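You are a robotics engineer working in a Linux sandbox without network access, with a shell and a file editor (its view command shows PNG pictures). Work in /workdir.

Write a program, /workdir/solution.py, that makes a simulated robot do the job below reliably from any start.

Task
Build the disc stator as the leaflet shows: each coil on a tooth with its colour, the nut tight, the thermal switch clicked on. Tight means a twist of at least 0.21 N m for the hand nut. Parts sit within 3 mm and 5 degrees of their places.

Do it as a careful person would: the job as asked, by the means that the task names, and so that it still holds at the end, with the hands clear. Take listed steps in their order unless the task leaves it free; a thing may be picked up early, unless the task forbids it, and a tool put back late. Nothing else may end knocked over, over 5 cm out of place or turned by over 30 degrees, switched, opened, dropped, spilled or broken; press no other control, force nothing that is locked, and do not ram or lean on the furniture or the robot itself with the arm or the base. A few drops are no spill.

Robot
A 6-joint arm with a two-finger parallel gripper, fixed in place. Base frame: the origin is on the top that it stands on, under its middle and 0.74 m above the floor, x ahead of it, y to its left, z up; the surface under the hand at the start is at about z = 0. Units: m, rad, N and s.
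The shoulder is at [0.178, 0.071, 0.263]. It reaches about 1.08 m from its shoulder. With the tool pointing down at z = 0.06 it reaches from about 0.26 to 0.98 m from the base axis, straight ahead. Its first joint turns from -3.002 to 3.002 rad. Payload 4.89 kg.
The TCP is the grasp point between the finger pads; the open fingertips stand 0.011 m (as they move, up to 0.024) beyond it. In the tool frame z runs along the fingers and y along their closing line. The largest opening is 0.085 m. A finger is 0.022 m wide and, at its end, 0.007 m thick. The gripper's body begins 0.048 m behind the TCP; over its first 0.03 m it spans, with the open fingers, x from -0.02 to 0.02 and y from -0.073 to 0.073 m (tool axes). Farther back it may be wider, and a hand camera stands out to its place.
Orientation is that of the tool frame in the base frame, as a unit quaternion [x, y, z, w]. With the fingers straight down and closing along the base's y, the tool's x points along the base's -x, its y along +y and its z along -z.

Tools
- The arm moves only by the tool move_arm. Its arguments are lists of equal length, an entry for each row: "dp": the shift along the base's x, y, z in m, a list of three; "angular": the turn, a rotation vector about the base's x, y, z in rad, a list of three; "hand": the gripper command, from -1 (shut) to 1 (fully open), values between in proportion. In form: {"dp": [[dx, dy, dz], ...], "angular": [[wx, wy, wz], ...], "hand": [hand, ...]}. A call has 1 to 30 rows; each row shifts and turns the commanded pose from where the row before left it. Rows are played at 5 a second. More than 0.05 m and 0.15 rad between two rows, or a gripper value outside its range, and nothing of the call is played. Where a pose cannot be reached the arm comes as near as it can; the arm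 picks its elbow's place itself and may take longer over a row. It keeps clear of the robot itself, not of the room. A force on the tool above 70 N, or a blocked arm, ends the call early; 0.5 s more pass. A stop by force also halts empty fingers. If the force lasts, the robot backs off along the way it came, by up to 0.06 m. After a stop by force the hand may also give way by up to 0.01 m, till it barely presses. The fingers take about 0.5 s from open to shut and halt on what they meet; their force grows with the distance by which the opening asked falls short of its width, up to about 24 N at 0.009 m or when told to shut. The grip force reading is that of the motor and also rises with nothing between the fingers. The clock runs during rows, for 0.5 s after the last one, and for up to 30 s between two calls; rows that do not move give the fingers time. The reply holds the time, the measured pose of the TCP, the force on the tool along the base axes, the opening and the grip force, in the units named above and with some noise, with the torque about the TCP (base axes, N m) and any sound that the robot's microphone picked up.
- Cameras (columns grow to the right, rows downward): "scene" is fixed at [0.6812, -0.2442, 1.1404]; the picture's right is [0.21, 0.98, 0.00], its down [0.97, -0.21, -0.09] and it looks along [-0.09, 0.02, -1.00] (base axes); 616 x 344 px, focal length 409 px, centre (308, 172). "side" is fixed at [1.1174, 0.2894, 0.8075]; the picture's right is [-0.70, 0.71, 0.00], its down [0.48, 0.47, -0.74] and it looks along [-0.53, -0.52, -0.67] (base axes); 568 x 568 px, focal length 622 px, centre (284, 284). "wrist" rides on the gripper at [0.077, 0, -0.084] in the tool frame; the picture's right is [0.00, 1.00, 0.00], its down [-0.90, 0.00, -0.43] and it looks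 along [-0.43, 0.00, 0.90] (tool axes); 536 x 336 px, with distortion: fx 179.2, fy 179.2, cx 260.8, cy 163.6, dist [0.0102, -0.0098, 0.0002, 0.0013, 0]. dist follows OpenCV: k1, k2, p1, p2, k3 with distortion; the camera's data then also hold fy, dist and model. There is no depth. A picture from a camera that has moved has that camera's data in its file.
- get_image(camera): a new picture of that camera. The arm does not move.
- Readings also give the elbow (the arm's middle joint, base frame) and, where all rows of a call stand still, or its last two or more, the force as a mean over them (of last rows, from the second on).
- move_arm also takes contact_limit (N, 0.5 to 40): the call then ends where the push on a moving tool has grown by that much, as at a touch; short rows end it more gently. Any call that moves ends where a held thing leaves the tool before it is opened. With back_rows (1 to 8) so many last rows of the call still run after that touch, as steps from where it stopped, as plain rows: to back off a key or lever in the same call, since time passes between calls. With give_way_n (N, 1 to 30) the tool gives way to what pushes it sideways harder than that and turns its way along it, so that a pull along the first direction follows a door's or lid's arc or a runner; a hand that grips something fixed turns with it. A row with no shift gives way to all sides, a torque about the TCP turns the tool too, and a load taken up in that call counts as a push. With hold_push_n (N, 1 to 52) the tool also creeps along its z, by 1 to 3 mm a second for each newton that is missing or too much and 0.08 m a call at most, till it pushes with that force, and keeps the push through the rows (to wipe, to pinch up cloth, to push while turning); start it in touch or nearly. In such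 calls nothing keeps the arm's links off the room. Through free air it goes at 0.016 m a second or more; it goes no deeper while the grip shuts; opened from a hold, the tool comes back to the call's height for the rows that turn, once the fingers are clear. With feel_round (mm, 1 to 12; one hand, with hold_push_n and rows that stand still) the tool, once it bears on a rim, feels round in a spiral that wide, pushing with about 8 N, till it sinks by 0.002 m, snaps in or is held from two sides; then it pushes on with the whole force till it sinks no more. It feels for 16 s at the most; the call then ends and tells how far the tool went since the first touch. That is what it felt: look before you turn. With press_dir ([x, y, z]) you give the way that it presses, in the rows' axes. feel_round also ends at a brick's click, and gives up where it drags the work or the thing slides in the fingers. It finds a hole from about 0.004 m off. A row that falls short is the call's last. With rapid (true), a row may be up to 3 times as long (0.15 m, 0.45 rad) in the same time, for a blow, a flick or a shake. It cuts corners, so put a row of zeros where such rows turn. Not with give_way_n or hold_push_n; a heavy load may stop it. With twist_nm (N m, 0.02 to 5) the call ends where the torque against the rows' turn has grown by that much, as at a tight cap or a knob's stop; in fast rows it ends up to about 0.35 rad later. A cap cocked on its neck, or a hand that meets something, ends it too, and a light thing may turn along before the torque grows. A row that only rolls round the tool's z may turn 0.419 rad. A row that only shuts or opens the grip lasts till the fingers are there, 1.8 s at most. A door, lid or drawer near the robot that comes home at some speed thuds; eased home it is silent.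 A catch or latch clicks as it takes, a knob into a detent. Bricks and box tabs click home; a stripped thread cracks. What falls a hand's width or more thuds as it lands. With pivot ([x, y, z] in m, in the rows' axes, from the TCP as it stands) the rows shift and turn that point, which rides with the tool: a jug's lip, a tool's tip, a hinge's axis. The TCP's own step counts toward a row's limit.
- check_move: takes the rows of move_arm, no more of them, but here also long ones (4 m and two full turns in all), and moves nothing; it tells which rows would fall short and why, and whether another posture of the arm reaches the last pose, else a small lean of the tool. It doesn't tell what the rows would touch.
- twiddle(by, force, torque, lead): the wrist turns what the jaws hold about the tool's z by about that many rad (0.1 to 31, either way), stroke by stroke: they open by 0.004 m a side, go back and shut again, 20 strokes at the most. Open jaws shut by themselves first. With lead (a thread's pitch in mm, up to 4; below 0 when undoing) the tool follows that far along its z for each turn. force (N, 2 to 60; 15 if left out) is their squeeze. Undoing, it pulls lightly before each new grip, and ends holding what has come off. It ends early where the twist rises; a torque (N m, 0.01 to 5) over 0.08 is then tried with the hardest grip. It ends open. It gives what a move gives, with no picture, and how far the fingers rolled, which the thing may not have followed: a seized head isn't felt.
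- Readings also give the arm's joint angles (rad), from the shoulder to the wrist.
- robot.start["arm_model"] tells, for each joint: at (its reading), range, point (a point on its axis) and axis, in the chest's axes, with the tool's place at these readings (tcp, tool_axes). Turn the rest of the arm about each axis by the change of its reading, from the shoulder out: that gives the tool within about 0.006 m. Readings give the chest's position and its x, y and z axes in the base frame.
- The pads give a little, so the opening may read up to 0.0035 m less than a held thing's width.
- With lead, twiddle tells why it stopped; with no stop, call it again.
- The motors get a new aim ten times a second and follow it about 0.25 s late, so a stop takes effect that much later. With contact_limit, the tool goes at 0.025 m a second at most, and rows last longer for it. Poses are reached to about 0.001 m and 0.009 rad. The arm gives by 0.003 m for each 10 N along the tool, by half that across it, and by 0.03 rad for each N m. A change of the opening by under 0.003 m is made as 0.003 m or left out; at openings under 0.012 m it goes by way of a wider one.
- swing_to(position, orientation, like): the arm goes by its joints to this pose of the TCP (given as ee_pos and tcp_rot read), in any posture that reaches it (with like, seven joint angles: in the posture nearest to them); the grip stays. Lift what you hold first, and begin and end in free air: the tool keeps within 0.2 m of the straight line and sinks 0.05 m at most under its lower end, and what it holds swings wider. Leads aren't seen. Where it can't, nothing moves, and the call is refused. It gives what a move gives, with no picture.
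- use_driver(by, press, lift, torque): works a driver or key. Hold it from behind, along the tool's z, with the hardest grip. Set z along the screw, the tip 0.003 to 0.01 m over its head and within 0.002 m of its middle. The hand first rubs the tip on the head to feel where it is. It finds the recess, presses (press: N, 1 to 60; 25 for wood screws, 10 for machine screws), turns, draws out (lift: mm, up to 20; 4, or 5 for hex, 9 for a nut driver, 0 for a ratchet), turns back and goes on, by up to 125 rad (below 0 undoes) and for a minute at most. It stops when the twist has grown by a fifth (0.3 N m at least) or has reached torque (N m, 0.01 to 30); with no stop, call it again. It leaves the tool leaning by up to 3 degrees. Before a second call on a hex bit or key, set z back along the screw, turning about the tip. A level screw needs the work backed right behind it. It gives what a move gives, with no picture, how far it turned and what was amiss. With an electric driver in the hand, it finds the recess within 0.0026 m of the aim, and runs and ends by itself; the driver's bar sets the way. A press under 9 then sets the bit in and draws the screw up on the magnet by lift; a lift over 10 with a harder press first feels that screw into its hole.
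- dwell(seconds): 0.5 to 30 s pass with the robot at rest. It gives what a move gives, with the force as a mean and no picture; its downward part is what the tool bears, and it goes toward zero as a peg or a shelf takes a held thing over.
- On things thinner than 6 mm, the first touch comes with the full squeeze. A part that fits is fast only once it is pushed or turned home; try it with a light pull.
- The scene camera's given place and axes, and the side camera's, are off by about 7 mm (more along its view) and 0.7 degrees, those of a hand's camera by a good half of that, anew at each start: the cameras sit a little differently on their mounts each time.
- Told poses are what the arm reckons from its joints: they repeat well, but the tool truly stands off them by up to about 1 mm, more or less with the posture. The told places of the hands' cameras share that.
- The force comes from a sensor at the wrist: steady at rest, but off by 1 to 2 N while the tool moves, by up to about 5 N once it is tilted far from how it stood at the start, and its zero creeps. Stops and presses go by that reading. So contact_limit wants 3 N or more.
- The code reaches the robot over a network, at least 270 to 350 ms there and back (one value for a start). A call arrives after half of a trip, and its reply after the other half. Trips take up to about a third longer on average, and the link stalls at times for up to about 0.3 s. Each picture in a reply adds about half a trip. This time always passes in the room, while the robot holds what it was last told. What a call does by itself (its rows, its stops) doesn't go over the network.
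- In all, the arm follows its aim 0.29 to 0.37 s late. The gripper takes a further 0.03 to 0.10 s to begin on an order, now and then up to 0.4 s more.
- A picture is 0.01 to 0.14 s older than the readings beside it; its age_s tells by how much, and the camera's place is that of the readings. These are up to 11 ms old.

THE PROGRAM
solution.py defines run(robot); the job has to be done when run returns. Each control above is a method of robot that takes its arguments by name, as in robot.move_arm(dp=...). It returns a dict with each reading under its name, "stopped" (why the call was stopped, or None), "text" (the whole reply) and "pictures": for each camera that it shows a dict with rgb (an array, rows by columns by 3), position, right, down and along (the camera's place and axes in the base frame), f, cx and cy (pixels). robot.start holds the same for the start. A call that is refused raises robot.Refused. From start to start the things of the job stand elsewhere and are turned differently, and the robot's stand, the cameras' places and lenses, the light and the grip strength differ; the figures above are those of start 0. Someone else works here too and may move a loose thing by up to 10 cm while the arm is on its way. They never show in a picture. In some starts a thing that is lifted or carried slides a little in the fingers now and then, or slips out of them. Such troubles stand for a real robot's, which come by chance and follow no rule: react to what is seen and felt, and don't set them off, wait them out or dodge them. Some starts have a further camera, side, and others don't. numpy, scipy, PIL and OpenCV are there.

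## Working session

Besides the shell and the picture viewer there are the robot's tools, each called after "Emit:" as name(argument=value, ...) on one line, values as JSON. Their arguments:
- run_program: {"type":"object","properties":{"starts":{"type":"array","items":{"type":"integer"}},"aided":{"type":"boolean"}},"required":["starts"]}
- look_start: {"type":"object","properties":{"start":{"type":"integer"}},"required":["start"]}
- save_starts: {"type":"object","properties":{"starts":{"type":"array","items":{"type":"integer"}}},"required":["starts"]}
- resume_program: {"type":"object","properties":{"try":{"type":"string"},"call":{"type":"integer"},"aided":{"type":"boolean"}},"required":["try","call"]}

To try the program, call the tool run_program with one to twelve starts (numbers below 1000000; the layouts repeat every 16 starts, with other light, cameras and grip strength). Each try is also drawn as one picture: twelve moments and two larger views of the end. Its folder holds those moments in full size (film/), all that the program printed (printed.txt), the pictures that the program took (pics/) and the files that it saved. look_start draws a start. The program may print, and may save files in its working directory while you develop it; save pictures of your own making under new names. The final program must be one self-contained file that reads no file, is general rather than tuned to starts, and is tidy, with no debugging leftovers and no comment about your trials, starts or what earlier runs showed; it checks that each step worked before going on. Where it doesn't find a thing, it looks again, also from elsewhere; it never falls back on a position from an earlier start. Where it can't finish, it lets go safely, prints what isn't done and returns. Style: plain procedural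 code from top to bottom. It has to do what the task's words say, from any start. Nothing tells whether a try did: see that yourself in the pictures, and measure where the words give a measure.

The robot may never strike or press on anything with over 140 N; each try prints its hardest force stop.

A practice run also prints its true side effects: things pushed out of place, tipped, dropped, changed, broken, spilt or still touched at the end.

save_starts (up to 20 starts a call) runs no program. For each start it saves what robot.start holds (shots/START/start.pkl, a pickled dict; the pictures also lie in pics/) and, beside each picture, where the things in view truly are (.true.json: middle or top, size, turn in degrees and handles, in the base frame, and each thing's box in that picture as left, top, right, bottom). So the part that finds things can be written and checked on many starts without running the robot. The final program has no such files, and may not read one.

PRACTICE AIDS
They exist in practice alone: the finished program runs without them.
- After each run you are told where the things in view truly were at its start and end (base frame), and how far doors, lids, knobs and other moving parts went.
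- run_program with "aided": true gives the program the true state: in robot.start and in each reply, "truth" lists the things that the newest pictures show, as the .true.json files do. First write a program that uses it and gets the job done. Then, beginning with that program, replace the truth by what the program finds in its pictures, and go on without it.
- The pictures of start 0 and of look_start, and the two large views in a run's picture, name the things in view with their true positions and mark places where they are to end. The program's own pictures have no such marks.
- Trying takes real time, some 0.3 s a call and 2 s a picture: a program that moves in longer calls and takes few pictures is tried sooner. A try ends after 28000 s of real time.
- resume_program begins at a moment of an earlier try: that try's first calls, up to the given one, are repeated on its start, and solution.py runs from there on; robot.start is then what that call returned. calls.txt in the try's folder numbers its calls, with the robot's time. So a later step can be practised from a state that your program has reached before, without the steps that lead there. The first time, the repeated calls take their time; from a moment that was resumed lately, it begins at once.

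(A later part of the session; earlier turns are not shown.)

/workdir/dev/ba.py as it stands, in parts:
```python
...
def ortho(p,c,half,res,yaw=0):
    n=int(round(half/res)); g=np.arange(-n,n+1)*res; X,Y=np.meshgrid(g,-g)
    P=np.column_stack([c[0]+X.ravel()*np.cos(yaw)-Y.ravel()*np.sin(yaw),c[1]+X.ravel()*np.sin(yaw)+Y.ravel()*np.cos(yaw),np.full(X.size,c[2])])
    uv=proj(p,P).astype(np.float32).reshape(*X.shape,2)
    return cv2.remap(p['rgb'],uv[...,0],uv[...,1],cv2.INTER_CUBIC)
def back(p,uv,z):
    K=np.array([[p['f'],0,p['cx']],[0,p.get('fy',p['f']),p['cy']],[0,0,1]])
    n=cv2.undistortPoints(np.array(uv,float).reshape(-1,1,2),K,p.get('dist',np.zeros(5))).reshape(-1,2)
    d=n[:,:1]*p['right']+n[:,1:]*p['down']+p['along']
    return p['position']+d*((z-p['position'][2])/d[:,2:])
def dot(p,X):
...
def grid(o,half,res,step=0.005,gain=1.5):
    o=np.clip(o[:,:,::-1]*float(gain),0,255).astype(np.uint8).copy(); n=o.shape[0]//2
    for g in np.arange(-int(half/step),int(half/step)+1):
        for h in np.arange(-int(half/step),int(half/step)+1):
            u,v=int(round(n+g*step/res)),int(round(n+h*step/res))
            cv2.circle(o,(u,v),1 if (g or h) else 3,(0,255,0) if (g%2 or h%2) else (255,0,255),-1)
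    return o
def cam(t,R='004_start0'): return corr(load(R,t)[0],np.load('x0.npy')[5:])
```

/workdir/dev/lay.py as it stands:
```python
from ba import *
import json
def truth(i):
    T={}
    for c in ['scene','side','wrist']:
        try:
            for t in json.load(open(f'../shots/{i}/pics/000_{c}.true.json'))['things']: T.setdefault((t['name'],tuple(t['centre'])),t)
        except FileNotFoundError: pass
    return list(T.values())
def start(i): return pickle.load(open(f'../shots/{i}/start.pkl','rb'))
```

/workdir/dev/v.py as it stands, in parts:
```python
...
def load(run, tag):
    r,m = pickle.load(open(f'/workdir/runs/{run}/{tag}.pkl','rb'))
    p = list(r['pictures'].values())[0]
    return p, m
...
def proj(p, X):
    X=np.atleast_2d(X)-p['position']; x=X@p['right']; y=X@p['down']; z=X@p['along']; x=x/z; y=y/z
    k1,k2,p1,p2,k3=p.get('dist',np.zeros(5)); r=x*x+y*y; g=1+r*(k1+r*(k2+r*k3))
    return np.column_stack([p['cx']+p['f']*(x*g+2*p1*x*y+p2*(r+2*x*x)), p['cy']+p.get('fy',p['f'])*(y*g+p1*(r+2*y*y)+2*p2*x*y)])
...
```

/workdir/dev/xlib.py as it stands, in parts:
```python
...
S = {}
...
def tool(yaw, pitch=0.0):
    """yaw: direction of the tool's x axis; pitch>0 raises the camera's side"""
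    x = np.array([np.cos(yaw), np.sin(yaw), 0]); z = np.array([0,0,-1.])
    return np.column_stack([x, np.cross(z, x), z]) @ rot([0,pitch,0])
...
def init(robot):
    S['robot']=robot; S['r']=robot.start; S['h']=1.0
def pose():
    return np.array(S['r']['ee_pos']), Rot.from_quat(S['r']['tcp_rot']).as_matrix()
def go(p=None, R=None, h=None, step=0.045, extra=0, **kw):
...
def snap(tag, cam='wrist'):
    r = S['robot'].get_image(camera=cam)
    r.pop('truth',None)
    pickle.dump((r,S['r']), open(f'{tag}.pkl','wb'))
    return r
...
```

View /workdir/tmp/a.png

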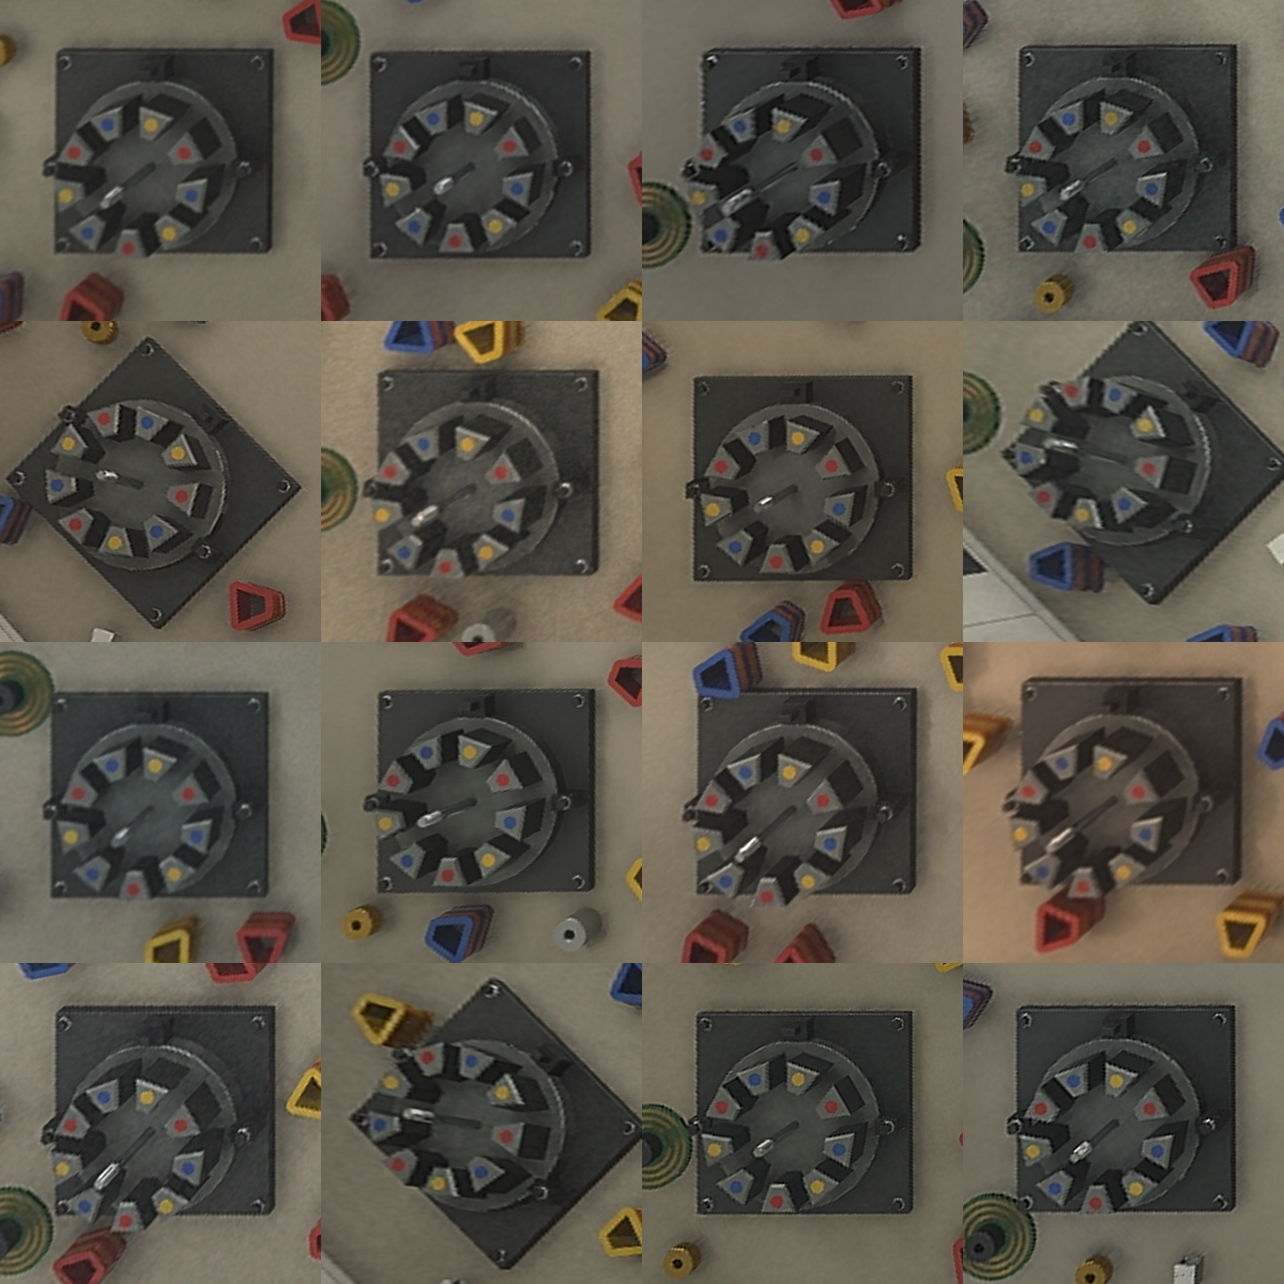

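```bash
cd /workdir; cat dev/xlib.py > solution.py; cat >> solution.py <<'EOF'
def hand(w): return float(np.clip(w/0.0425-1,-1,1))
def fine(p,R,h=None):
    go(p,R,h)
    for i in range(3):
        if np.linalg.norm(pose()[0]-p)<0.0005: break
        go(p,R,h)
    print('  fine',i,pose()[0]-p)
def true(name,near=None):
    T=[t for t in S['robot'].get_image(camera='scene')['truth']+S['robot'].get_image(camera='wrist')['truth'] if t['name']==name]
    if near is not None: T.sort(key=lambda t:np.hypot(*(np.array(t['centre'][:2])-near[:2])))
    return T[0]
def brief(tag,r):
    print(tag,r['ee_pos'],r['force'],r['moment'],r['opening'],r['finger_force'],r['stopped'],[l for l in r['text'].split('\n') if l.split(':')[0] not in ('clock','ee_pos','tcp_rot','force','moment','opening','finger_force','joint angles','elbow','chest position','chest axes',"joints allow a turn about the tool's z of")])
def run(robot):
    init(robot)
    np.set_printoptions(precision=4,suppress=True)
    B=np.array([0.4699,-0.2357,0])
    go([0.47,-0.2,0.15],h=-1)
    for nm,(x,y),z,yaw in [('table',(0,0.16),0.04,np.pi),('plate',(0.085,0.075),0.06,np.pi),('disc',(0.0,0.027),0.07,np.pi),('tooth',(0,-0.066),0.09,np.pi),('stud',(0,0),0.13,np.pi),('tab',(0,0.1),0.08,np.pi),('clamp',(0.102,0),0.08,np.pi/2)]:
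        R=tool(yaw); go(B+[x,y,0.13],R); go(B+[x,y,z],R)
        r=go(B+[x,y,0.02],R,step=0.002,contact_limit=3); 
        r=robot.dwell(seconds=0.5); S['r']=r; brief(nm,r)
        brief('   up',go(pose()[0]+[0,0,0.005],R)); go(B+[x,y,0.13],R)
    for name,near,ang in [('red coil',(0.628,-0.085),30),('yellow coil',(0.515,-0.026),70),('blue coil',(0.296,-0.385),-10)]:
        t=true(name,np.array(near)); c=np.array(t['centre']); a=np.radians(t['yaw']); ang=np.radians(ang)
        R=tool(a+np.pi/2)
        go([c[0],c[1],0.13],R,hand(0.06)); go([c[0],c[1],0.07],R); snap(name[0]+'pre'); fine(np.array([c[0],c[1],0.032]),R); snap(name[0]+'low')
        brief('grip',go(h=-1)); snap(name[0]+'grip')
        go([c[0],c[1],0.13],R); R=tool(ang+np.pi/2); p=B+0.064*np.array([np.cos(ang),np.sin(ang),0])
        go(p+[0,0,0.13],R); fine(p+[0,0,0.09],R); snap(name[0]+'hov')
        brief('down',go(p+[0,0,0.045],R,step=0.002,contact_limit=6)); snap(name[0]+'in')
        brief('open',go(h=hand(0.054))); go(p+[0,0,0.13],R); snap(name[0]+'after'); print(true(name,p))
    for name,zg,w,zh in [('centre bush',0.032,0.034,0.13),('connection board',0.030,0.032,0.13),('hand nut',0.028,0.032,0.128)]:
        t=true(name); c=np.array(t['centre']); R=tool(np.pi*0.9); n=name.split()[1]
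        go([c[0],c[1],0.14],R,hand(w+0.016)); go([c[0],c[1],0.07],R); snap(n+'pre'); fine(np.array([c[0],c[1],zg]),R); snap(n+'low')
        brief('grip',go(h=-1)); snap(n+'grip')
        go([c[0],c[1],0.14],R); go(B+[0,0,0.14],R); fine(B+[0,0,zh],R); snap(n+'hov')
        brief('down',go(B+[0,0,0.05],R,step=0.002,contact_limit=5)); snap(n+'in')
        if n=='nut':
            for k in range(3):
                r=robot.twiddle(by=12,force=15,torque=0.3,lead=1.5); S['r']=r; brief('tw',r); print(true(name))
        brief('open',go(h=hand(w+0.01))); go(B+[0,0,0.14],R); snap(n+'after'); print(true(name))
EOF
```

```text
(no output)
```

Emit:
run_program(starts=[0], aided=true)

```text
start 0: the program ran to its end; ended at 257 s after 198 calls; force stops 0; side effects: none; picture: runs/005_start0/film.png
truly, at the start (base frame, m): red coil middle [0.402, -0.39, 0.012], turned 166.0 degrees; yellow coil middle [0.771, -0.341, 0.012], turned -168.0 degrees; blue coil middle [0.888, -0.392, 0.012], turned -116.0 degrees; red coil middle [0.628, -0.085, 0.012], turned 12.0 degrees; yellow coil middle [0.753, -0.058, 0.012], turned 89.0 degrees; blue coil middle [0.252, -0.207, 0.012], turned -111.0 degrees; red coil middle [0.849, -0.226, 0.012], turned -36.0 degrees; yellow coil middle [0.515, -0.026, 0.012], turned 21.0 degrees; blue coil middle [0.296, -0.385, 0.012], turned -3.0 degrees; centre bush middle [0.667, -0.296, 0.012], turned 52.0 degrees; connection board middle [0.165, -0.376, 0.009], turned 15.0 degrees; hand nut middle [0.297, -0.123, 0.008], turned -142.0 degrees; thermal switch middle [0.756, -0.273, 0.008], turned -2.0 degrees; leaflet middle [0.484, -0.557, 0.133], turned -179.0 degrees
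truly, at the end (base frame, m): red coil middle [0.402, -0.39, 0.012], turned 166.0 degrees; yellow coil middle [0.771, -0.341, 0.012], turned -168.0 degrees; blue coil middle [0.888, -0.392, 0.012], turned -116.0 degrees; red coil middle [0.523, -0.204, 0.034], turned 30.0 degrees; yellow coil middle [0.753, -0.058, 0.012], turned 89.0 degrees; blue coil middle [0.252, -0.207, 0.012], turned -111.0 degrees; red coil middle [0.849, -0.226, 0.012], turned -36.0 degrees; yellow coil middle [0.491, -0.177, 0.034], turned 70.0 degrees; blue coil middle [0.53, -0.246, 0.034], turned -10.0 degrees; centre bush middle [0.47, -0.235, 0.034], turned 52.0 degrees; connection board middle [0.47, -0.235, 0.055], turned 15.0 degrees; hand nut middle [0.297, -0.123, 0.008], turned -142.0 degrees; thermal switch middle [0.756, -0.273, 0.008], turned -2.0 degrees; leaflet middle [0.484, -0.557, 0.133], turned -179.0 degrees
4 ]
grip [0.2969, -0.1233, 0.092] [-0.4, 0.1, 0.5] [0.0, -0.05, 0.01] 0.0 19.2 None ['mean force: [-0.28, -0.13, 0.55]']
  fine 2 [0.0008 0.0004 0.    ]
STOP clock: 242.3
ee_pos: [0.4708, -0.2354, 0.1003]
tcp_rot: [0.157, 0.988, -0.001, 0.001]
force: [-0.4, 0.0, 1.2]
moment: [0.02, -0.02, 0.01]
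opening: 0.0
finger_force: 19.6
joint angles: [-0.808, 0.319, 0.0, 2.227, 2.548, 1.571, -0.49]
elbow: [0.1571, -0.0911, 0.667]
joints allow a turn about the tool's z of: [3.491, -2.443]
chest position: [0.0001, -0.0001, 0.263]
chest axes: [[1.0, 0.0, 0.0], [0.0, 1.0, 0.0], [0.0, 0.0, 1.0]]
stopped in row 17: the force on the tool changed by as much as was asked; the commanded pose now lies on the row's line, as far along as the tool got
down [0.4708, -0.2354, 0.1003] [-0.4, 0.0, 1.2] [0.02, -0.02, 0.01] 0.0 19.6 stopped in row 17: the force on the tool changed by as much as was asked; the commanded pose now lies on the row's line, as far along as the tool got ["stopped in row 17: the force on the tool changed by as much as was asked; the commanded pose now lies on the row's line, as far along as the tool got"]
tw [0.4708, -0.2354, 0.1003] [-0.4, -0.2, 0.6] [0.03, -0.04, 0.01] 0.0 19.7 the jaws are shut, and hold nothing ['mean force: [-0.4, -0.11, 0.49]', 'fingers rolled: 0.0', 'strokes: 0', 'stopped: the jaws are shut, and hold nothing']
{'name': 'hand nut', 'centre': [0.297, -0.123, 0.008], 'size': [0.032, 0.032, 0.016], 'yaw': -142.0, 'tilt': 0, 'foot_top_z': [0.0, 0.016]}
tw [0.4708, -0.2354, 0.1003] [-0.4, -0.3, 0.4] [0.04, -0.04, 0.02] 0.0 19.7 the jaws are shut, and hold nothing ['mean force: [-0.37, -0.08, 0.48]', 'fingers rolled: 0.0', 'strokes: 0', 'stopped: the jaws are shut, and hold nothing']
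{'name': 'hand nut', 'centre': [0.297, -0.123, 0.008], 'size': [0.032, 0.032, 0.016], 'yaw': -142.0, 'tilt': 0, 'foot_top_z': [0.0, 0.016]}
tw [0.4708, -0.2354, 0.1003] [-0.4, -0.1, 0.6] [0.02, -0.04, 0.02] 0.0 19.6 the jaws are shut, and hold nothing ['mean force: [-0.37, -0.06, 0.46]', 'fingers rolled: 0.0', 'strokes: 0', 'stopped: the jaws are shut, and hold nothing']
{'name': 'hand nut', 'centre': [0.297, -0.123, 0.008], 'size': [0.032, 0.032, 0.016], 'yaw': -142.0, 'tilt': 0, 'foot_top_z': [0.0, 0.016]}
open [0.4708, -0.2354, 0.1004] [-0.2, -0.1, 0.6] [0.02, -0.01, 0.02] 0.042 0.0 None ['mean force: [-0.24, -0.19, 0.52]']
{'name': 'hand nut', 'centre': [0.297, -0.123, 0.008], 'size': [0.032, 0.032, 0.016], 'yaw': -142.0, 'tilt': 0, 'foot_top_z': [0.0, 0.016]}
```

```bash
cd /workdir; grep -vE '^(ee_pos|tcp_rot|force|moment|opening|finger_force|elbow|chest|joints allow|STOP|stopped in)' runs/005_start0/printed.txt | sed 's/the force on the tool changed.*//; s/.size.*foot_top_z//' | cut -c1-260 | head -120
```

```text
joint angles: [-0.51, 0.461, 0.0, 2.407, 2.871, 1.571, -0.51]
table [0.4704, -0.0762, 0.0243] [-0.5, -0.2, 0.3] [0.04, -0.04, 0.0] 0.0 19.2 None ['mean force: [-0.49, -0.12, 0.34]']
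   up [0.4701, -0.0762, 0.0288] [-0.1, 0.2, 0.0] [-0.02, -0.01, 0.0] 0.0 19.6 None []
joint angles: [-0.576, 0.552, 0.0, 2.114, 2.667, 1.569, -0.576]
plate [0.5546, -0.1609, 0.0344] [-0.7, 0.3, 0.6] [-0.04, -0.08, 0.02] 0.0 19.4 None ['mean force: [-0.74, 0.31, 0.46]']
   up [0.5545, -0.1607, 0.0391] [0.2, 0.1, 0.0] [-0.01, 0.04, 0.0] 0.0 19.7 None []
joint angles: [-0.763, 0.412, 0.0, 2.283, 2.697, 1.576, -0.761]
disc [0.4702, -0.208, 0.0571] [0.0, 0.6, 0.0] [-0.06, 0.02, 0.01] 0.0 19.8 None ['mean force: [-0.1, 0.23, 0.06]']
   up [0.4702, -0.2081, 0.0618] [-0.4, -0.3, -0.3] [0.06, -0.08, -0.01] 0.0 19.6 None []
joint angles: [-0.899, 0.443, 0.0, 2.136, 2.58, 1.573, -0.899]
tooth [0.4704, -0.3013, 0.0733] [-0.9, 0.2, 0.1] [-0.02, -0.13, 0.01] 0.0 19.0 None ['mean force: [-0.87, 0.15, 0.16]']
   up [0.4704, -0.3012, 0.0785] [0.1, 0.1, -0.4] [-0.01, 0.02, -0.02] 0.0 18.9 None []
joint angles: [-0.812, 0.319, 0.0, 2.225, 2.545, 1.566, -0.812]
stud [0.471, -0.2358, 0.1003] [-0.3, -0.1, 0.5] [0.02, -0.02, 0.0] 0.0 18.8 None ['mean force: [-0.21, -0.02, 0.37]']
   up [0.4708, -0.2358, 0.1057] [-0.2, 0.5, -0.2] [-0.07, -0.02, -0.01] 0.0 19.4 None []
joint angles: [-0.641, 0.375, 0.0, 2.36, 2.73, 1.566, -0.639]
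tab [0.4699, -0.1362, 0.0564] [-0.3, 0.1, 0.3] [0.0, -0.02, 0.0] 0.0 19.6 None ['mean force: [-0.51, 0.14, 0.46]']
   up [0.4699, -0.1363, 0.0609] [0.2, 0.6, -0.3] [-0.08, 0.04, -0.02] 0.0 19.5 None []
joint angles: [-0.67, 0.564, 0.0, 1.983, 2.546, 1.573, 0.895]
clamp [0.5716, -0.2356, 0.0561] [0.5, 0.3, 0.7] [-0.02, 0.08, 0.01] 0.0 19.2 None ['mean force: [0.57, 0.41, 0.67]']
   up [0.5717, -0.2358, 0.0613] [-0.7, 0.0, -0.4] [0.0, -0.09, -0.01] 0.0 19.7 None []
  fine 0 [ 0.0001 -0.0002  0.0004]
grip [0.6277, -0.0851, 0.0326] [-1.2, 0.4, 2.9] [0.0, -0.04, 0.01] 0.0441 23.6 None ['mean force: [-0.83, 0.37, 2.14]']
  fine 2 [0.0001 0.     0.0003]
joint angles: [-0.681, 0.422, 0.0, 2.135, 2.553, 1.567, 0.372]
down [0.5257, -0.2036, 0.0816] [0.5, 0.1, 0.4] [0.01, 0.04, 0.02] 0.0441 23.9 stopped in row 6: 
open [0.5257, -0.2036, 0.0815] [0.1, 0.1, 0.5] [-0.02, 0.01, 0.01] 0.0542 0.1 None ['mean force: [0.21, -0.02, 0.54]']
{'name': 'red coil', 'centre': [0.523, -0.204, 0.034], ': [0.022, 0.046]}
  fine 2 [-0.0001 -0.0002  0.0008]
grip [0.5148, -0.0262, 0.0329] [-0.1, 0.6, 3.7] [-0.04, 0.08, 0.0] 0.0441 23.6 None ['mean force: [-0.22, 0.54, 2.54]']
  fine 2 [ 0.0004  0.0003 -0.0003]
joint angles: [-0.679, 0.354, 0.0, 2.251, 2.604, 1.567, -0.33]
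down [0.4924, -0.1757, 0.082] [-0.2, 0.8, 0.4] [-0.09, -0.03, 0.0] 0.0441 24.2 stopped in row 7: 
open [0.4924, -0.1757, 0.082] [-0.3, 0.5, 0.1] [-0.08, -0.05, 0.0] 0.0542 0.1 None ['mean force: [-0.32, 0.63, 0.04]']
{'name': 'yellow coil', 'centre': [0.491, -0.177, 0.034], ': [0.022, 0.046]}
  fine 0 [-0.0002  0.0002  0.    ]
grip [0.2955, -0.3849, 0.0319] [-0.2, 0.2, 0.5] [-0.05, -0.02, 0.03] 0.0441 23.6 None ['mean force: [-0.39, 0.28, 0.22]']
  fine 0 [-0.0004  0.0002  0.    ]
joint angles: [-0.737, 0.463, 0.0, 2.063, 2.525, 1.567, 1.004]
down [0.5326, -0.2469, 0.0808] [-0.7, 0.3, 0.3] [0.09, 0.04, 0.01] 0.0441 23.4 stopped in row 7: 
open [0.5326, -0.2469, 0.0808] [-0.1, -0.3, 0.4] [0.06, 0.01, 0.03] 0.0542 0.1 None ['mean force: [-0.36, -0.25, 0.21]']
{'name': 'blue coil', 'centre': [0.53, -0.246, 0.034], ': [0.022, 0.046]}
  fine 2 [0.0002 0.0009 0.0002]
grip [0.6673, -0.2952, 0.0323] [0.0, 0.6, 0.3] [-0.09, -0.01, 0.01] 0.0339 23.1 None ['mean force: [-0.06, 0.5, 0.2]']
  fine 2 [-0.0005 -0.0004  0.0008]
joint angles: [-0.81, 0.438, 0.0, 2.251, 2.693, 1.567, -0.499]
down [0.4699, -0.2354, 0.0541] [0.0, 0.2, 0.8] [0.0, 0.0, 0.01] 0.0339 24.1 stopped in row 10: 
open [0.4699, -0.2354, 0.054] [0.1, 0.0, 0.5] [0.01, 0.02, 0.01] 0.0437 0.2 None ['mean force: [0.03, -0.17, 0.45]']
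{'name': 'centre bush', 'centre': [0.47, -0.235, 0.034], ': [0.022, 0.046]}
  fine 2 [ 0.0003 -0.0004 -0.0004]
grip [0.1653, -0.3764, 0.0296] [-0.1, 0.6, -0.1] [-0.1, -0.01, 0.0] 0.0318 23.5 None ['mean force: [0.05, 0.66, -0.01]']
  fine 1 [0.0001 0.0002 0.0003]
joint angles: [-0.808, 0.379, 0.0, 2.239, 2.621, 1.573, -0.49]
down [0.47, -0.2355, 0.0765] [0.4, -0.3, 0.8] [0.04, 0.02, 0.01] 0.0318 23.4 stopped in row 29: 
open [0.47, -0.2355, 0.0765] [0.2, -0.5, 0.4] [0.07, 0.03, 0.01] 0.0416 0.0 None ['mean force: [0.2, -0.45, 0.35]']
{'name': 'connection board', 'centre': [0.47, -0.235, 0.055], ': [0.046, 0.064]}
joint angles: [-0.998, -0.094, 0.0, 2.78, 2.683, 1.578, -0.682]
out of reach, approached as far as the arm can: row 3 (row 3: the arm would meet the robot's body; short by 0.004 m and 0.0 rad)
joint angles: [-0.998, -0.096, 0.0, 2.78, 2.683, 1.576, -0.682]
out of reach, approached as far as the arm can: row 1 (row 1: the arm would meet the robot's body; short by 0.016 m and 0.0 rad)
joint angles: [-0.998, -0.096, 0.0, 2.78, 2.683, 1.576, -0.682]
out of reach, approached as far as the arm can: row 1 (row 1: the arm would meet the robot's body; short by 0.016 m and 0.0 rad)
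joint angles: [-0.998, -0.096, 0.0, 2.78, 2.683, 1.576, -0.682]
out of reach, approached as far as the arm can: row 1 (row 1: the arm would meet the robot's body; short by 0.016 m and 0.0 rad)
joint angles: [-0.998, -0.096, 0.0, 2.78, 2.683, 1.576, -0.682]
out of reach, approached as far as the arm can: row 1 (row 1: the arm would meet the robot's body; short by 0.016 m and 0.0 rad)
  fine 2 [-0.0001 -0.0003  0.064 ]
grip [0.2969, -0.1233, 0.092] [-0.4, 0.1, 0.5] [0.0, -0.05, 0.01] 0.0 19.2 None ['mean force: [-0.28, -0.13, 0.55]']
  fine 2 [0.0008 0.0004 0.    ]
joint angles: [-0.808, 0.319, 0.0, 2.227, 2.548, 1.571, -0.49]
down [0.4708, -0.2354, 0.1003] [-0.4, 0.0, 1.2] [0.02, -0.02, 0.01] 0.0 19.6 stopped in row 17: 
tw [0.4708, -0.2354, 0.1003] [-0.4, -0.2, 0.6] [0.03, -0.04, 0.01] 0.0 19.7 the jaws are shut, and hold nothing ['mean force: [-0.4, -0.11, 0.49]', 'fingers rolled: 0.0', 'strokes: 0', 'stopped: the jaws are shut, and hold nothing']
{'name': 'hand nut', 'centre': [0.297, -0.123, 0.008], ': [0.0, 0.016]}
tw [0.4708, -0.2354, 0.1003] [-0.4, -0.3, 0.4] [0.04, -0.04, 0.02] 0.0 19.7 the jaws are shut, and hold nothing ['mean force: [-0.37, -0.08, 0.48]', 'fingers rolled: 0.0', 'strokes: 0', 'stopped: the jaws are shut, and hold nothing']
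{'name': 'hand nut', 'centre': [0.297, -0.123, 0.008], ': [0.0, 0.016]}
tw [0.4708, -0.2354, 0.1003] [-0.4, -0.1, 0.6] [0.02, -0.04, 0.02] 0.0 19.6 the jaws are shut, and hold nothing ['mean force: [-0.37, -0.06, 0.46]', 'fingers rolled: 0.0', 'strokes: 0', 'stopped: the jaws are shut, and hold nothing']
{'name': 'hand nut', 'centre': [0.297, -0.123, 0.008], ': [0.0, 0.016]}
open [0.4708, -0.2354, 0.1004] [-0.2, -0.1, 0.6] [0.02, -0.01, 0.02] 0.042 0.0 None ['mean force: [-0.24, -0.19, 0.52]']
{'name': 'hand nut', 'centre': [0.297, -0.123, 0.008], ': [0.0, 0.016]}
```

```bash
cd /workdir/dev; python3 -c "
from lay import *
R='005_start0'
rows=[['rpre','rlow','rgrip','rhov'],['yhov','bhov','bin','bafter'],['bushgrip','bushhov','bushin','bushafter'],['boardgrip','boardhov','boardin','boardafter']]
cv2.imwrite('../tmp/a.png', np.vstack([np.hstack([up(load(R,t)[0]['rgb'],1.5,(150,70,372,290),1.4) for t in r]) for r in rows]))
"
```

```text
(no output)
```

View /workdir/tmp/a.png

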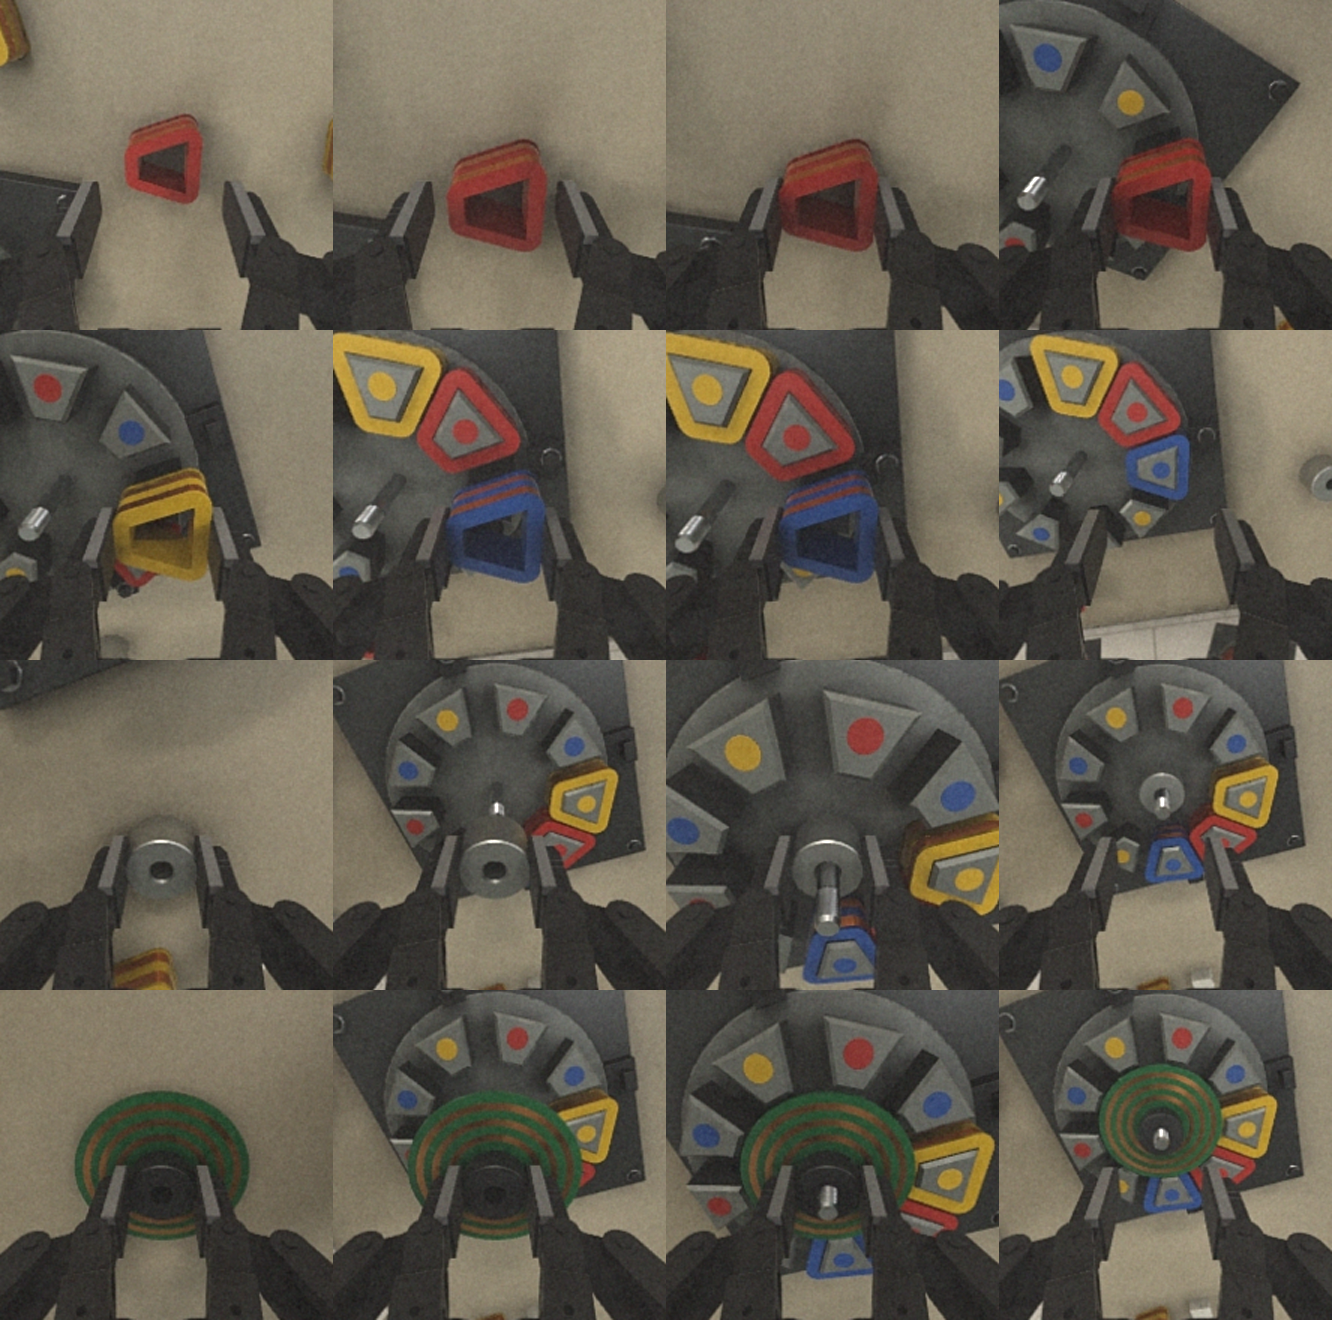

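```bash
cd /workdir/dev; python3 -c "
from lay import *
x=np.load('x0.npy'); B=np.array([x[0],x[1],0]); acc=[]
for t in [a+str(i) for a in 'bc' for i in range(7)]:
    p=cam(t)
    for k in range(9):
        a=x[4]+k*2*np.pi/9; X=B+[0.066*np.cos(a),0.066*np.sin(a),0.0494]
        d=X-p['position']
        if np.hypot(*d[:2])<0.45*-d[2] and dot(p,X) is not None and proj(p,X)[0,1]>35:
            X=back(p,dot(p,X)[0],0.0494)[0]; acc.append(ortho(p,X,0.03,0.0001,a).astype(float))
print(len(acc)); A=np.mean(acc,0)
acc=[]
for t,angs in [('bhov',(30,70)),('bin',(30,70)),('bafter',(30,70,-10)),('boardin',(70,))]:
    p=cam(t,'005_start0')
    for a in np.radians(angs):
        X=B+[0.066*np.cos(a),0.066*np.sin(a),0.0494]; X=back(p,dot(p,X)[0],0.0494)[0]; X[2]=0.046;  acc.append(ortho(p,X,0.03,0.0001,a).astype(float))
C=np.mean(acc,0)
o=[grid(A,0.03,0.0001,gain=2),grid(C,0.03,0.0001,gain=1.6)]
cv2.imwrite('../tmp/a.png',np.hstack(o))
g=np.arange(-300,301)*0.1
def edges(pr,th):
    d=np.linalg.norm(np.gradient(cv2.GaussianBlur(pr,(1,0),0,sigmaY=2) if 0 else pr,axis=0),axis=1); return [(round(g[i],1),round(d[i],1)) for i in range(3,len(d)-3) if d[i]==d[i-3:i+4].max() and d[i]>th]
print(np.array(edges(A[290:311].mean(0),0.6)).tolist()); print(np.array(edges(C[290:311].mean(0),1.2)).tolist())
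for c in (200,350): print(g[c],np.array(edges(A[:,c-2:c+3].mean(1),0.8)).tolist(),np.array(edges(C[:,c-2:c+3].mean(1),1.5)).tolist())
# board radial profile
p=cam('board0')
for z in (0.002,0.003,0.018):
  o=ortho(p,[0.165,-0.376,z],0.06,0.0002).astype(np.float32); m=((o[...,1]-o[...,0])>8).astype(np.float32); ys,xs=np.nonzero(m); c=((xs.min()+xs.max())/2,(ys.min()+ys.max())/2)
pol=cv2.warpPolar(ortho(p,[0.165+(c[0]-300)*.0002,-0.376-(c[1]-300)*.0002,0.003],0.06,0.0002).astype(np.float32),(300,360),(300,300),300,cv2.INTER_LINEAR).mean(0)
s=pol[:,0]-pol[:,1]; print([round(i*0.2,1) for i in range(1,290) if (s[i]>0)!=(s[i-1]>0)]); print(pol[::10].round().astype(int).tolist())
"
```

```text
20Traceback (most recent call last):
  File "<string>", line 16, in <module>
    X=B+[0.066*np.cos(a),0.066*np.sin(a),0.0494]; X=back(p,dot(p,X)[0],0.0494)[0]; X[2]=0.046;  acc.append(ortho(p,X,0.03,0.0001,a).astype(float))
                                                           ~~~~~~~~^^^
TypeError: 'NoneType' object is not subscriptable
```

View /workdir/tmp/a.png

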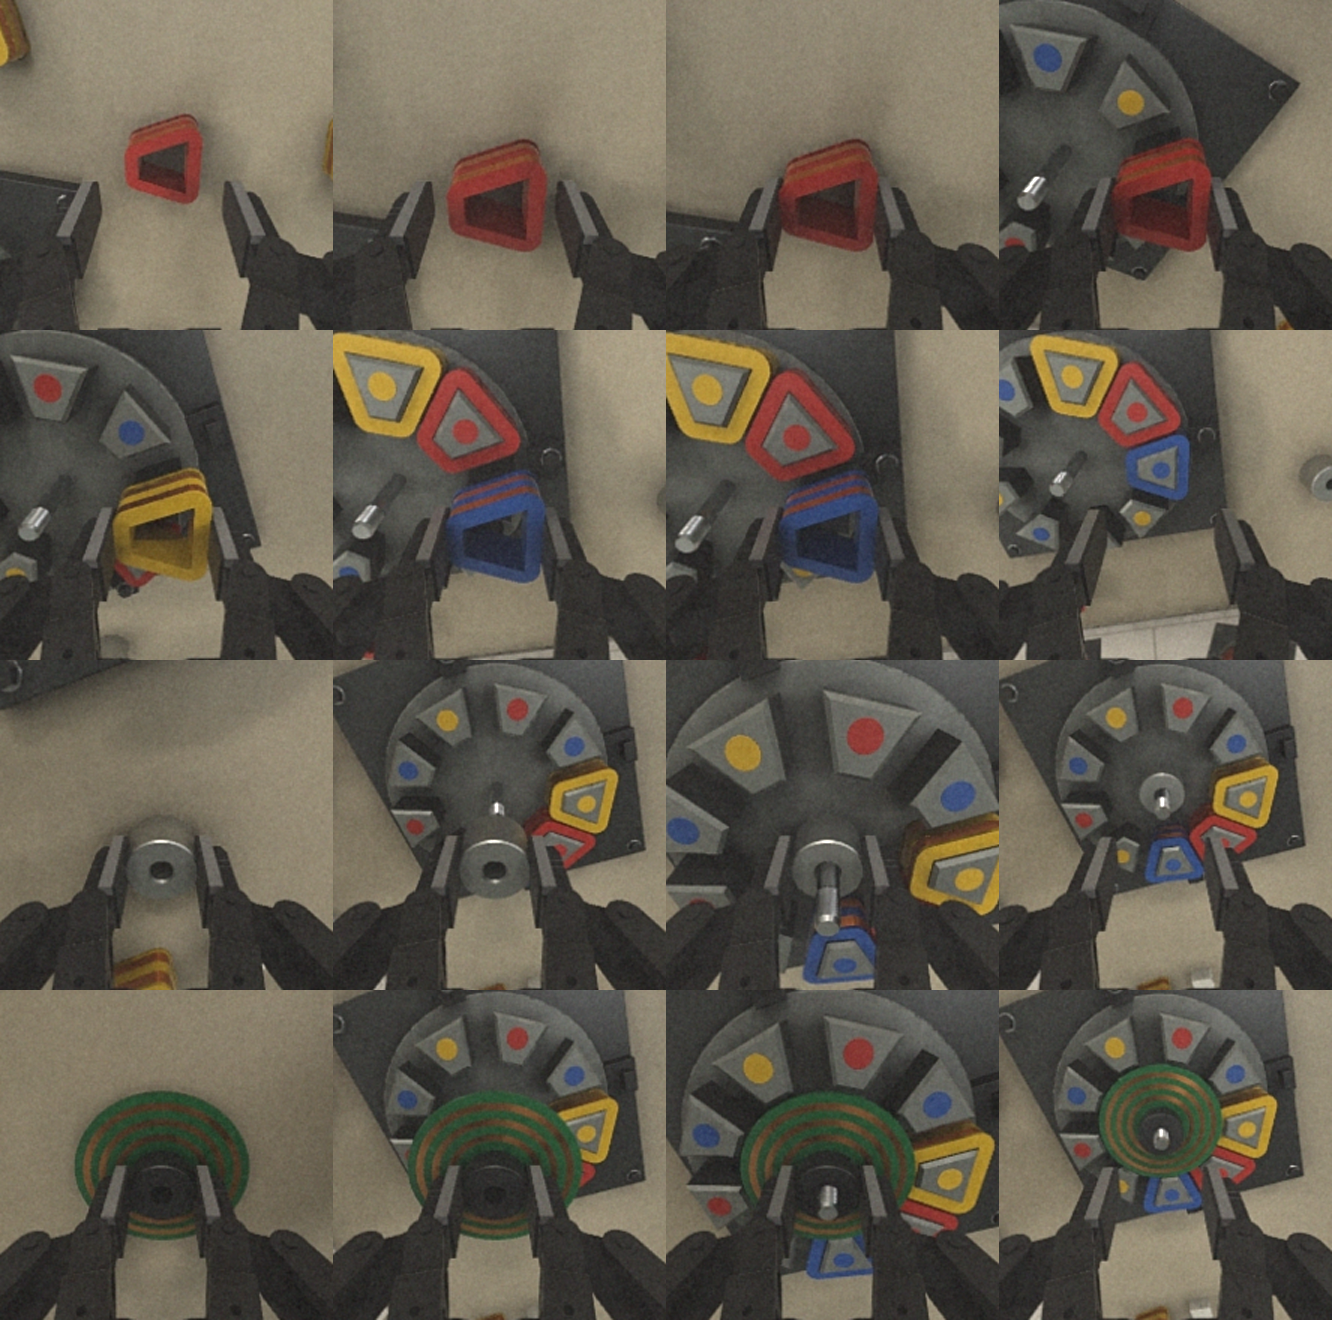

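```bash
cd /workdir/dev; cat > geo.py <<'EOF'
from lay import *
x=np.load('x0.npy'); B=np.array([x[0],x[1],0]); acc=[]
for t in [a+str(i) for a in 'bc' for i in range(7)]:
    p=cam(t)
    for k in range(9):
        a=x[4]+k*2*np.pi/9; X=B+[0.066*np.cos(a),0.066*np.sin(a),0.0494]
        d=X-p['position']
        if np.hypot(*d[:2])<0.45*-d[2] and dot(p,X) is not None and proj(p,X)[0,1]>35:
            X=back(p,dot(p,X)[0],0.0494)[0]; acc.append(ortho(p,X,0.03,0.0001,a).astype(float))
print(len(acc)); A=np.mean(acc,0)
acc=[]
for t,angs in [('bhov',(30,70)),('bin',(30,70)),('bafter',(30,70,-10))]:
    p=cam(t,'005_start0')
    for a in np.radians(angs):
        X=B+[0.066*np.cos(a),0.066*np.sin(a),0.0494]
        if dot(p,X) is None: continue
        X=back(p,dot(p,X)[0],0.0494)[0]; X[2]=0.046;  acc.append(ortho(p,X,0.03,0.0001,a).astype(float))
C=np.mean(acc,0)
o=[grid(A,0.03,0.0001,gain=2),grid(C,0.03,0.0001,gain=1.6)]
cv2.imwrite('../tmp/a.png',np.hstack(o))
g=np.arange(-300,301)*0.1
def edges(pr,th):
    d=np.linalg.norm(np.gradient(pr,axis=0),axis=1); return [(round(g[i],1),round(d[i],1)) for i in range(3,len(d)-3) if d[i]==d[i-3:i+4].max() and d[i]>th]
print(np.array(edges(A[290:311].mean(0),0.6)).tolist()); print(np.array(edges(C[290:311].mean(0),1.2)).tolist())
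for c in (200,350): print(g[c],np.array(edges(A[:,c-2:c+3].mean(1),0.8)).tolist(),np.array(edges(C[:,c-2:c+3].mean(1),1.5)).tolist())
p=cam('board0')
o=ortho(p,[0.165,-0.376,0.003],0.06,0.0002).astype(np.float32); m=cv2.medianBlur(((o[...,1]-o[...,0])>8).astype(np.uint8),7); ys,xs=np.nonzero(m); c=((xs.min()+xs.max())/2,(ys.min()+ys.max())/2)
pol=cv2.warpPolar(ortho(p,[0.165+(c[0]-300)*.0002,-0.376-(c[1]-300)*.0002,0.003],0.06,0.0002).astype(np.float32),(300,360),(300,300),300,cv2.INTER_LINEAR).mean(0)
s=pol[:,0]-pol[:,1]; print([round(i*0.2,1) for i in range(1,290) if (s[i]>0)!=(s[i-1]>0)]); print(pol[::10].round().astype(int).tolist())
EOF
python3 geo.py
```

```text
20
[[-17.5, 3.2], [-15.1, 2.8], [-6.8, 2.1], [6.7, 2.3], [10.0, 2.6], [12.2, 1.0], [17.3, 0.8], [18.2, 0.8], [18.9, 0.7], [22.0, 0.9], [27.9, 0.7]]
[[-25.7, 3.1], [-17.9, 2.1], [-16.3, 2.8], [-7.3, 2.0], [5.6, 1.6], [6.1, 1.7], [9.4, 2.4], [11.4, 1.8], [12.6, 3.5], [20.5, 4.6], [25.6, 1.6]]
-10.0 [[-10.5, 3.4], [-7.9, 1.9], [8.1, 4.0], [10.7, 1.8]] [[-21.8, 5.3], [-19.6, 6.2], [-11.4, 2.4], [-10.3, 2.3], [-9.5, 2.5], [7.6, 2.4], [9.3, 2.3], [10.9, 3.7], [19.2, 6.1], [21.3, 2.6]]
5.0 [[-17.3, 1.1], [-16.0, 3.1], [-13.4, 2.0], [-4.1, 1.6], [4.6, 1.5], [13.5, 4.0], [16.1, 1.2]] [[-27.2, 5.7], [-25.0, 6.6], [-16.9, 2.2], [-15.0, 2.6], [12.9, 3.2], [15.1, 2.2], [16.4, 4.3], [24.9, 6.4], [26.8, 3.1]]
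[1.2, 17.0, 22.0, 25.8, 30.4, 34.0, 38.8, 42.4, 47.8]
[[26, 27, 27], [27, 27, 26], [26, 25, 25], [39, 38, 35], [38, 38, 36], [39, 38, 37], [39, 38, 37], [39, 38, 37], [39, 38, 37], [37, 40, 35], [32, 44, 33], [47, 46, 33], [61, 45, 33], [45, 51, 35], [34, 54, 37], [47, 53, 36], [68, 50, 34], [54, 55, 37], [35, 59, 39], [43, 56, 37], [71, 52, 36], [64, 57, 39], [37, 60, 40], [38, 59, 39], [81, 78, 65], [84, 77, 65], [86, 80, 67], [86, 80, 66], [85, 79, 66], [84, 78, 65]]
```

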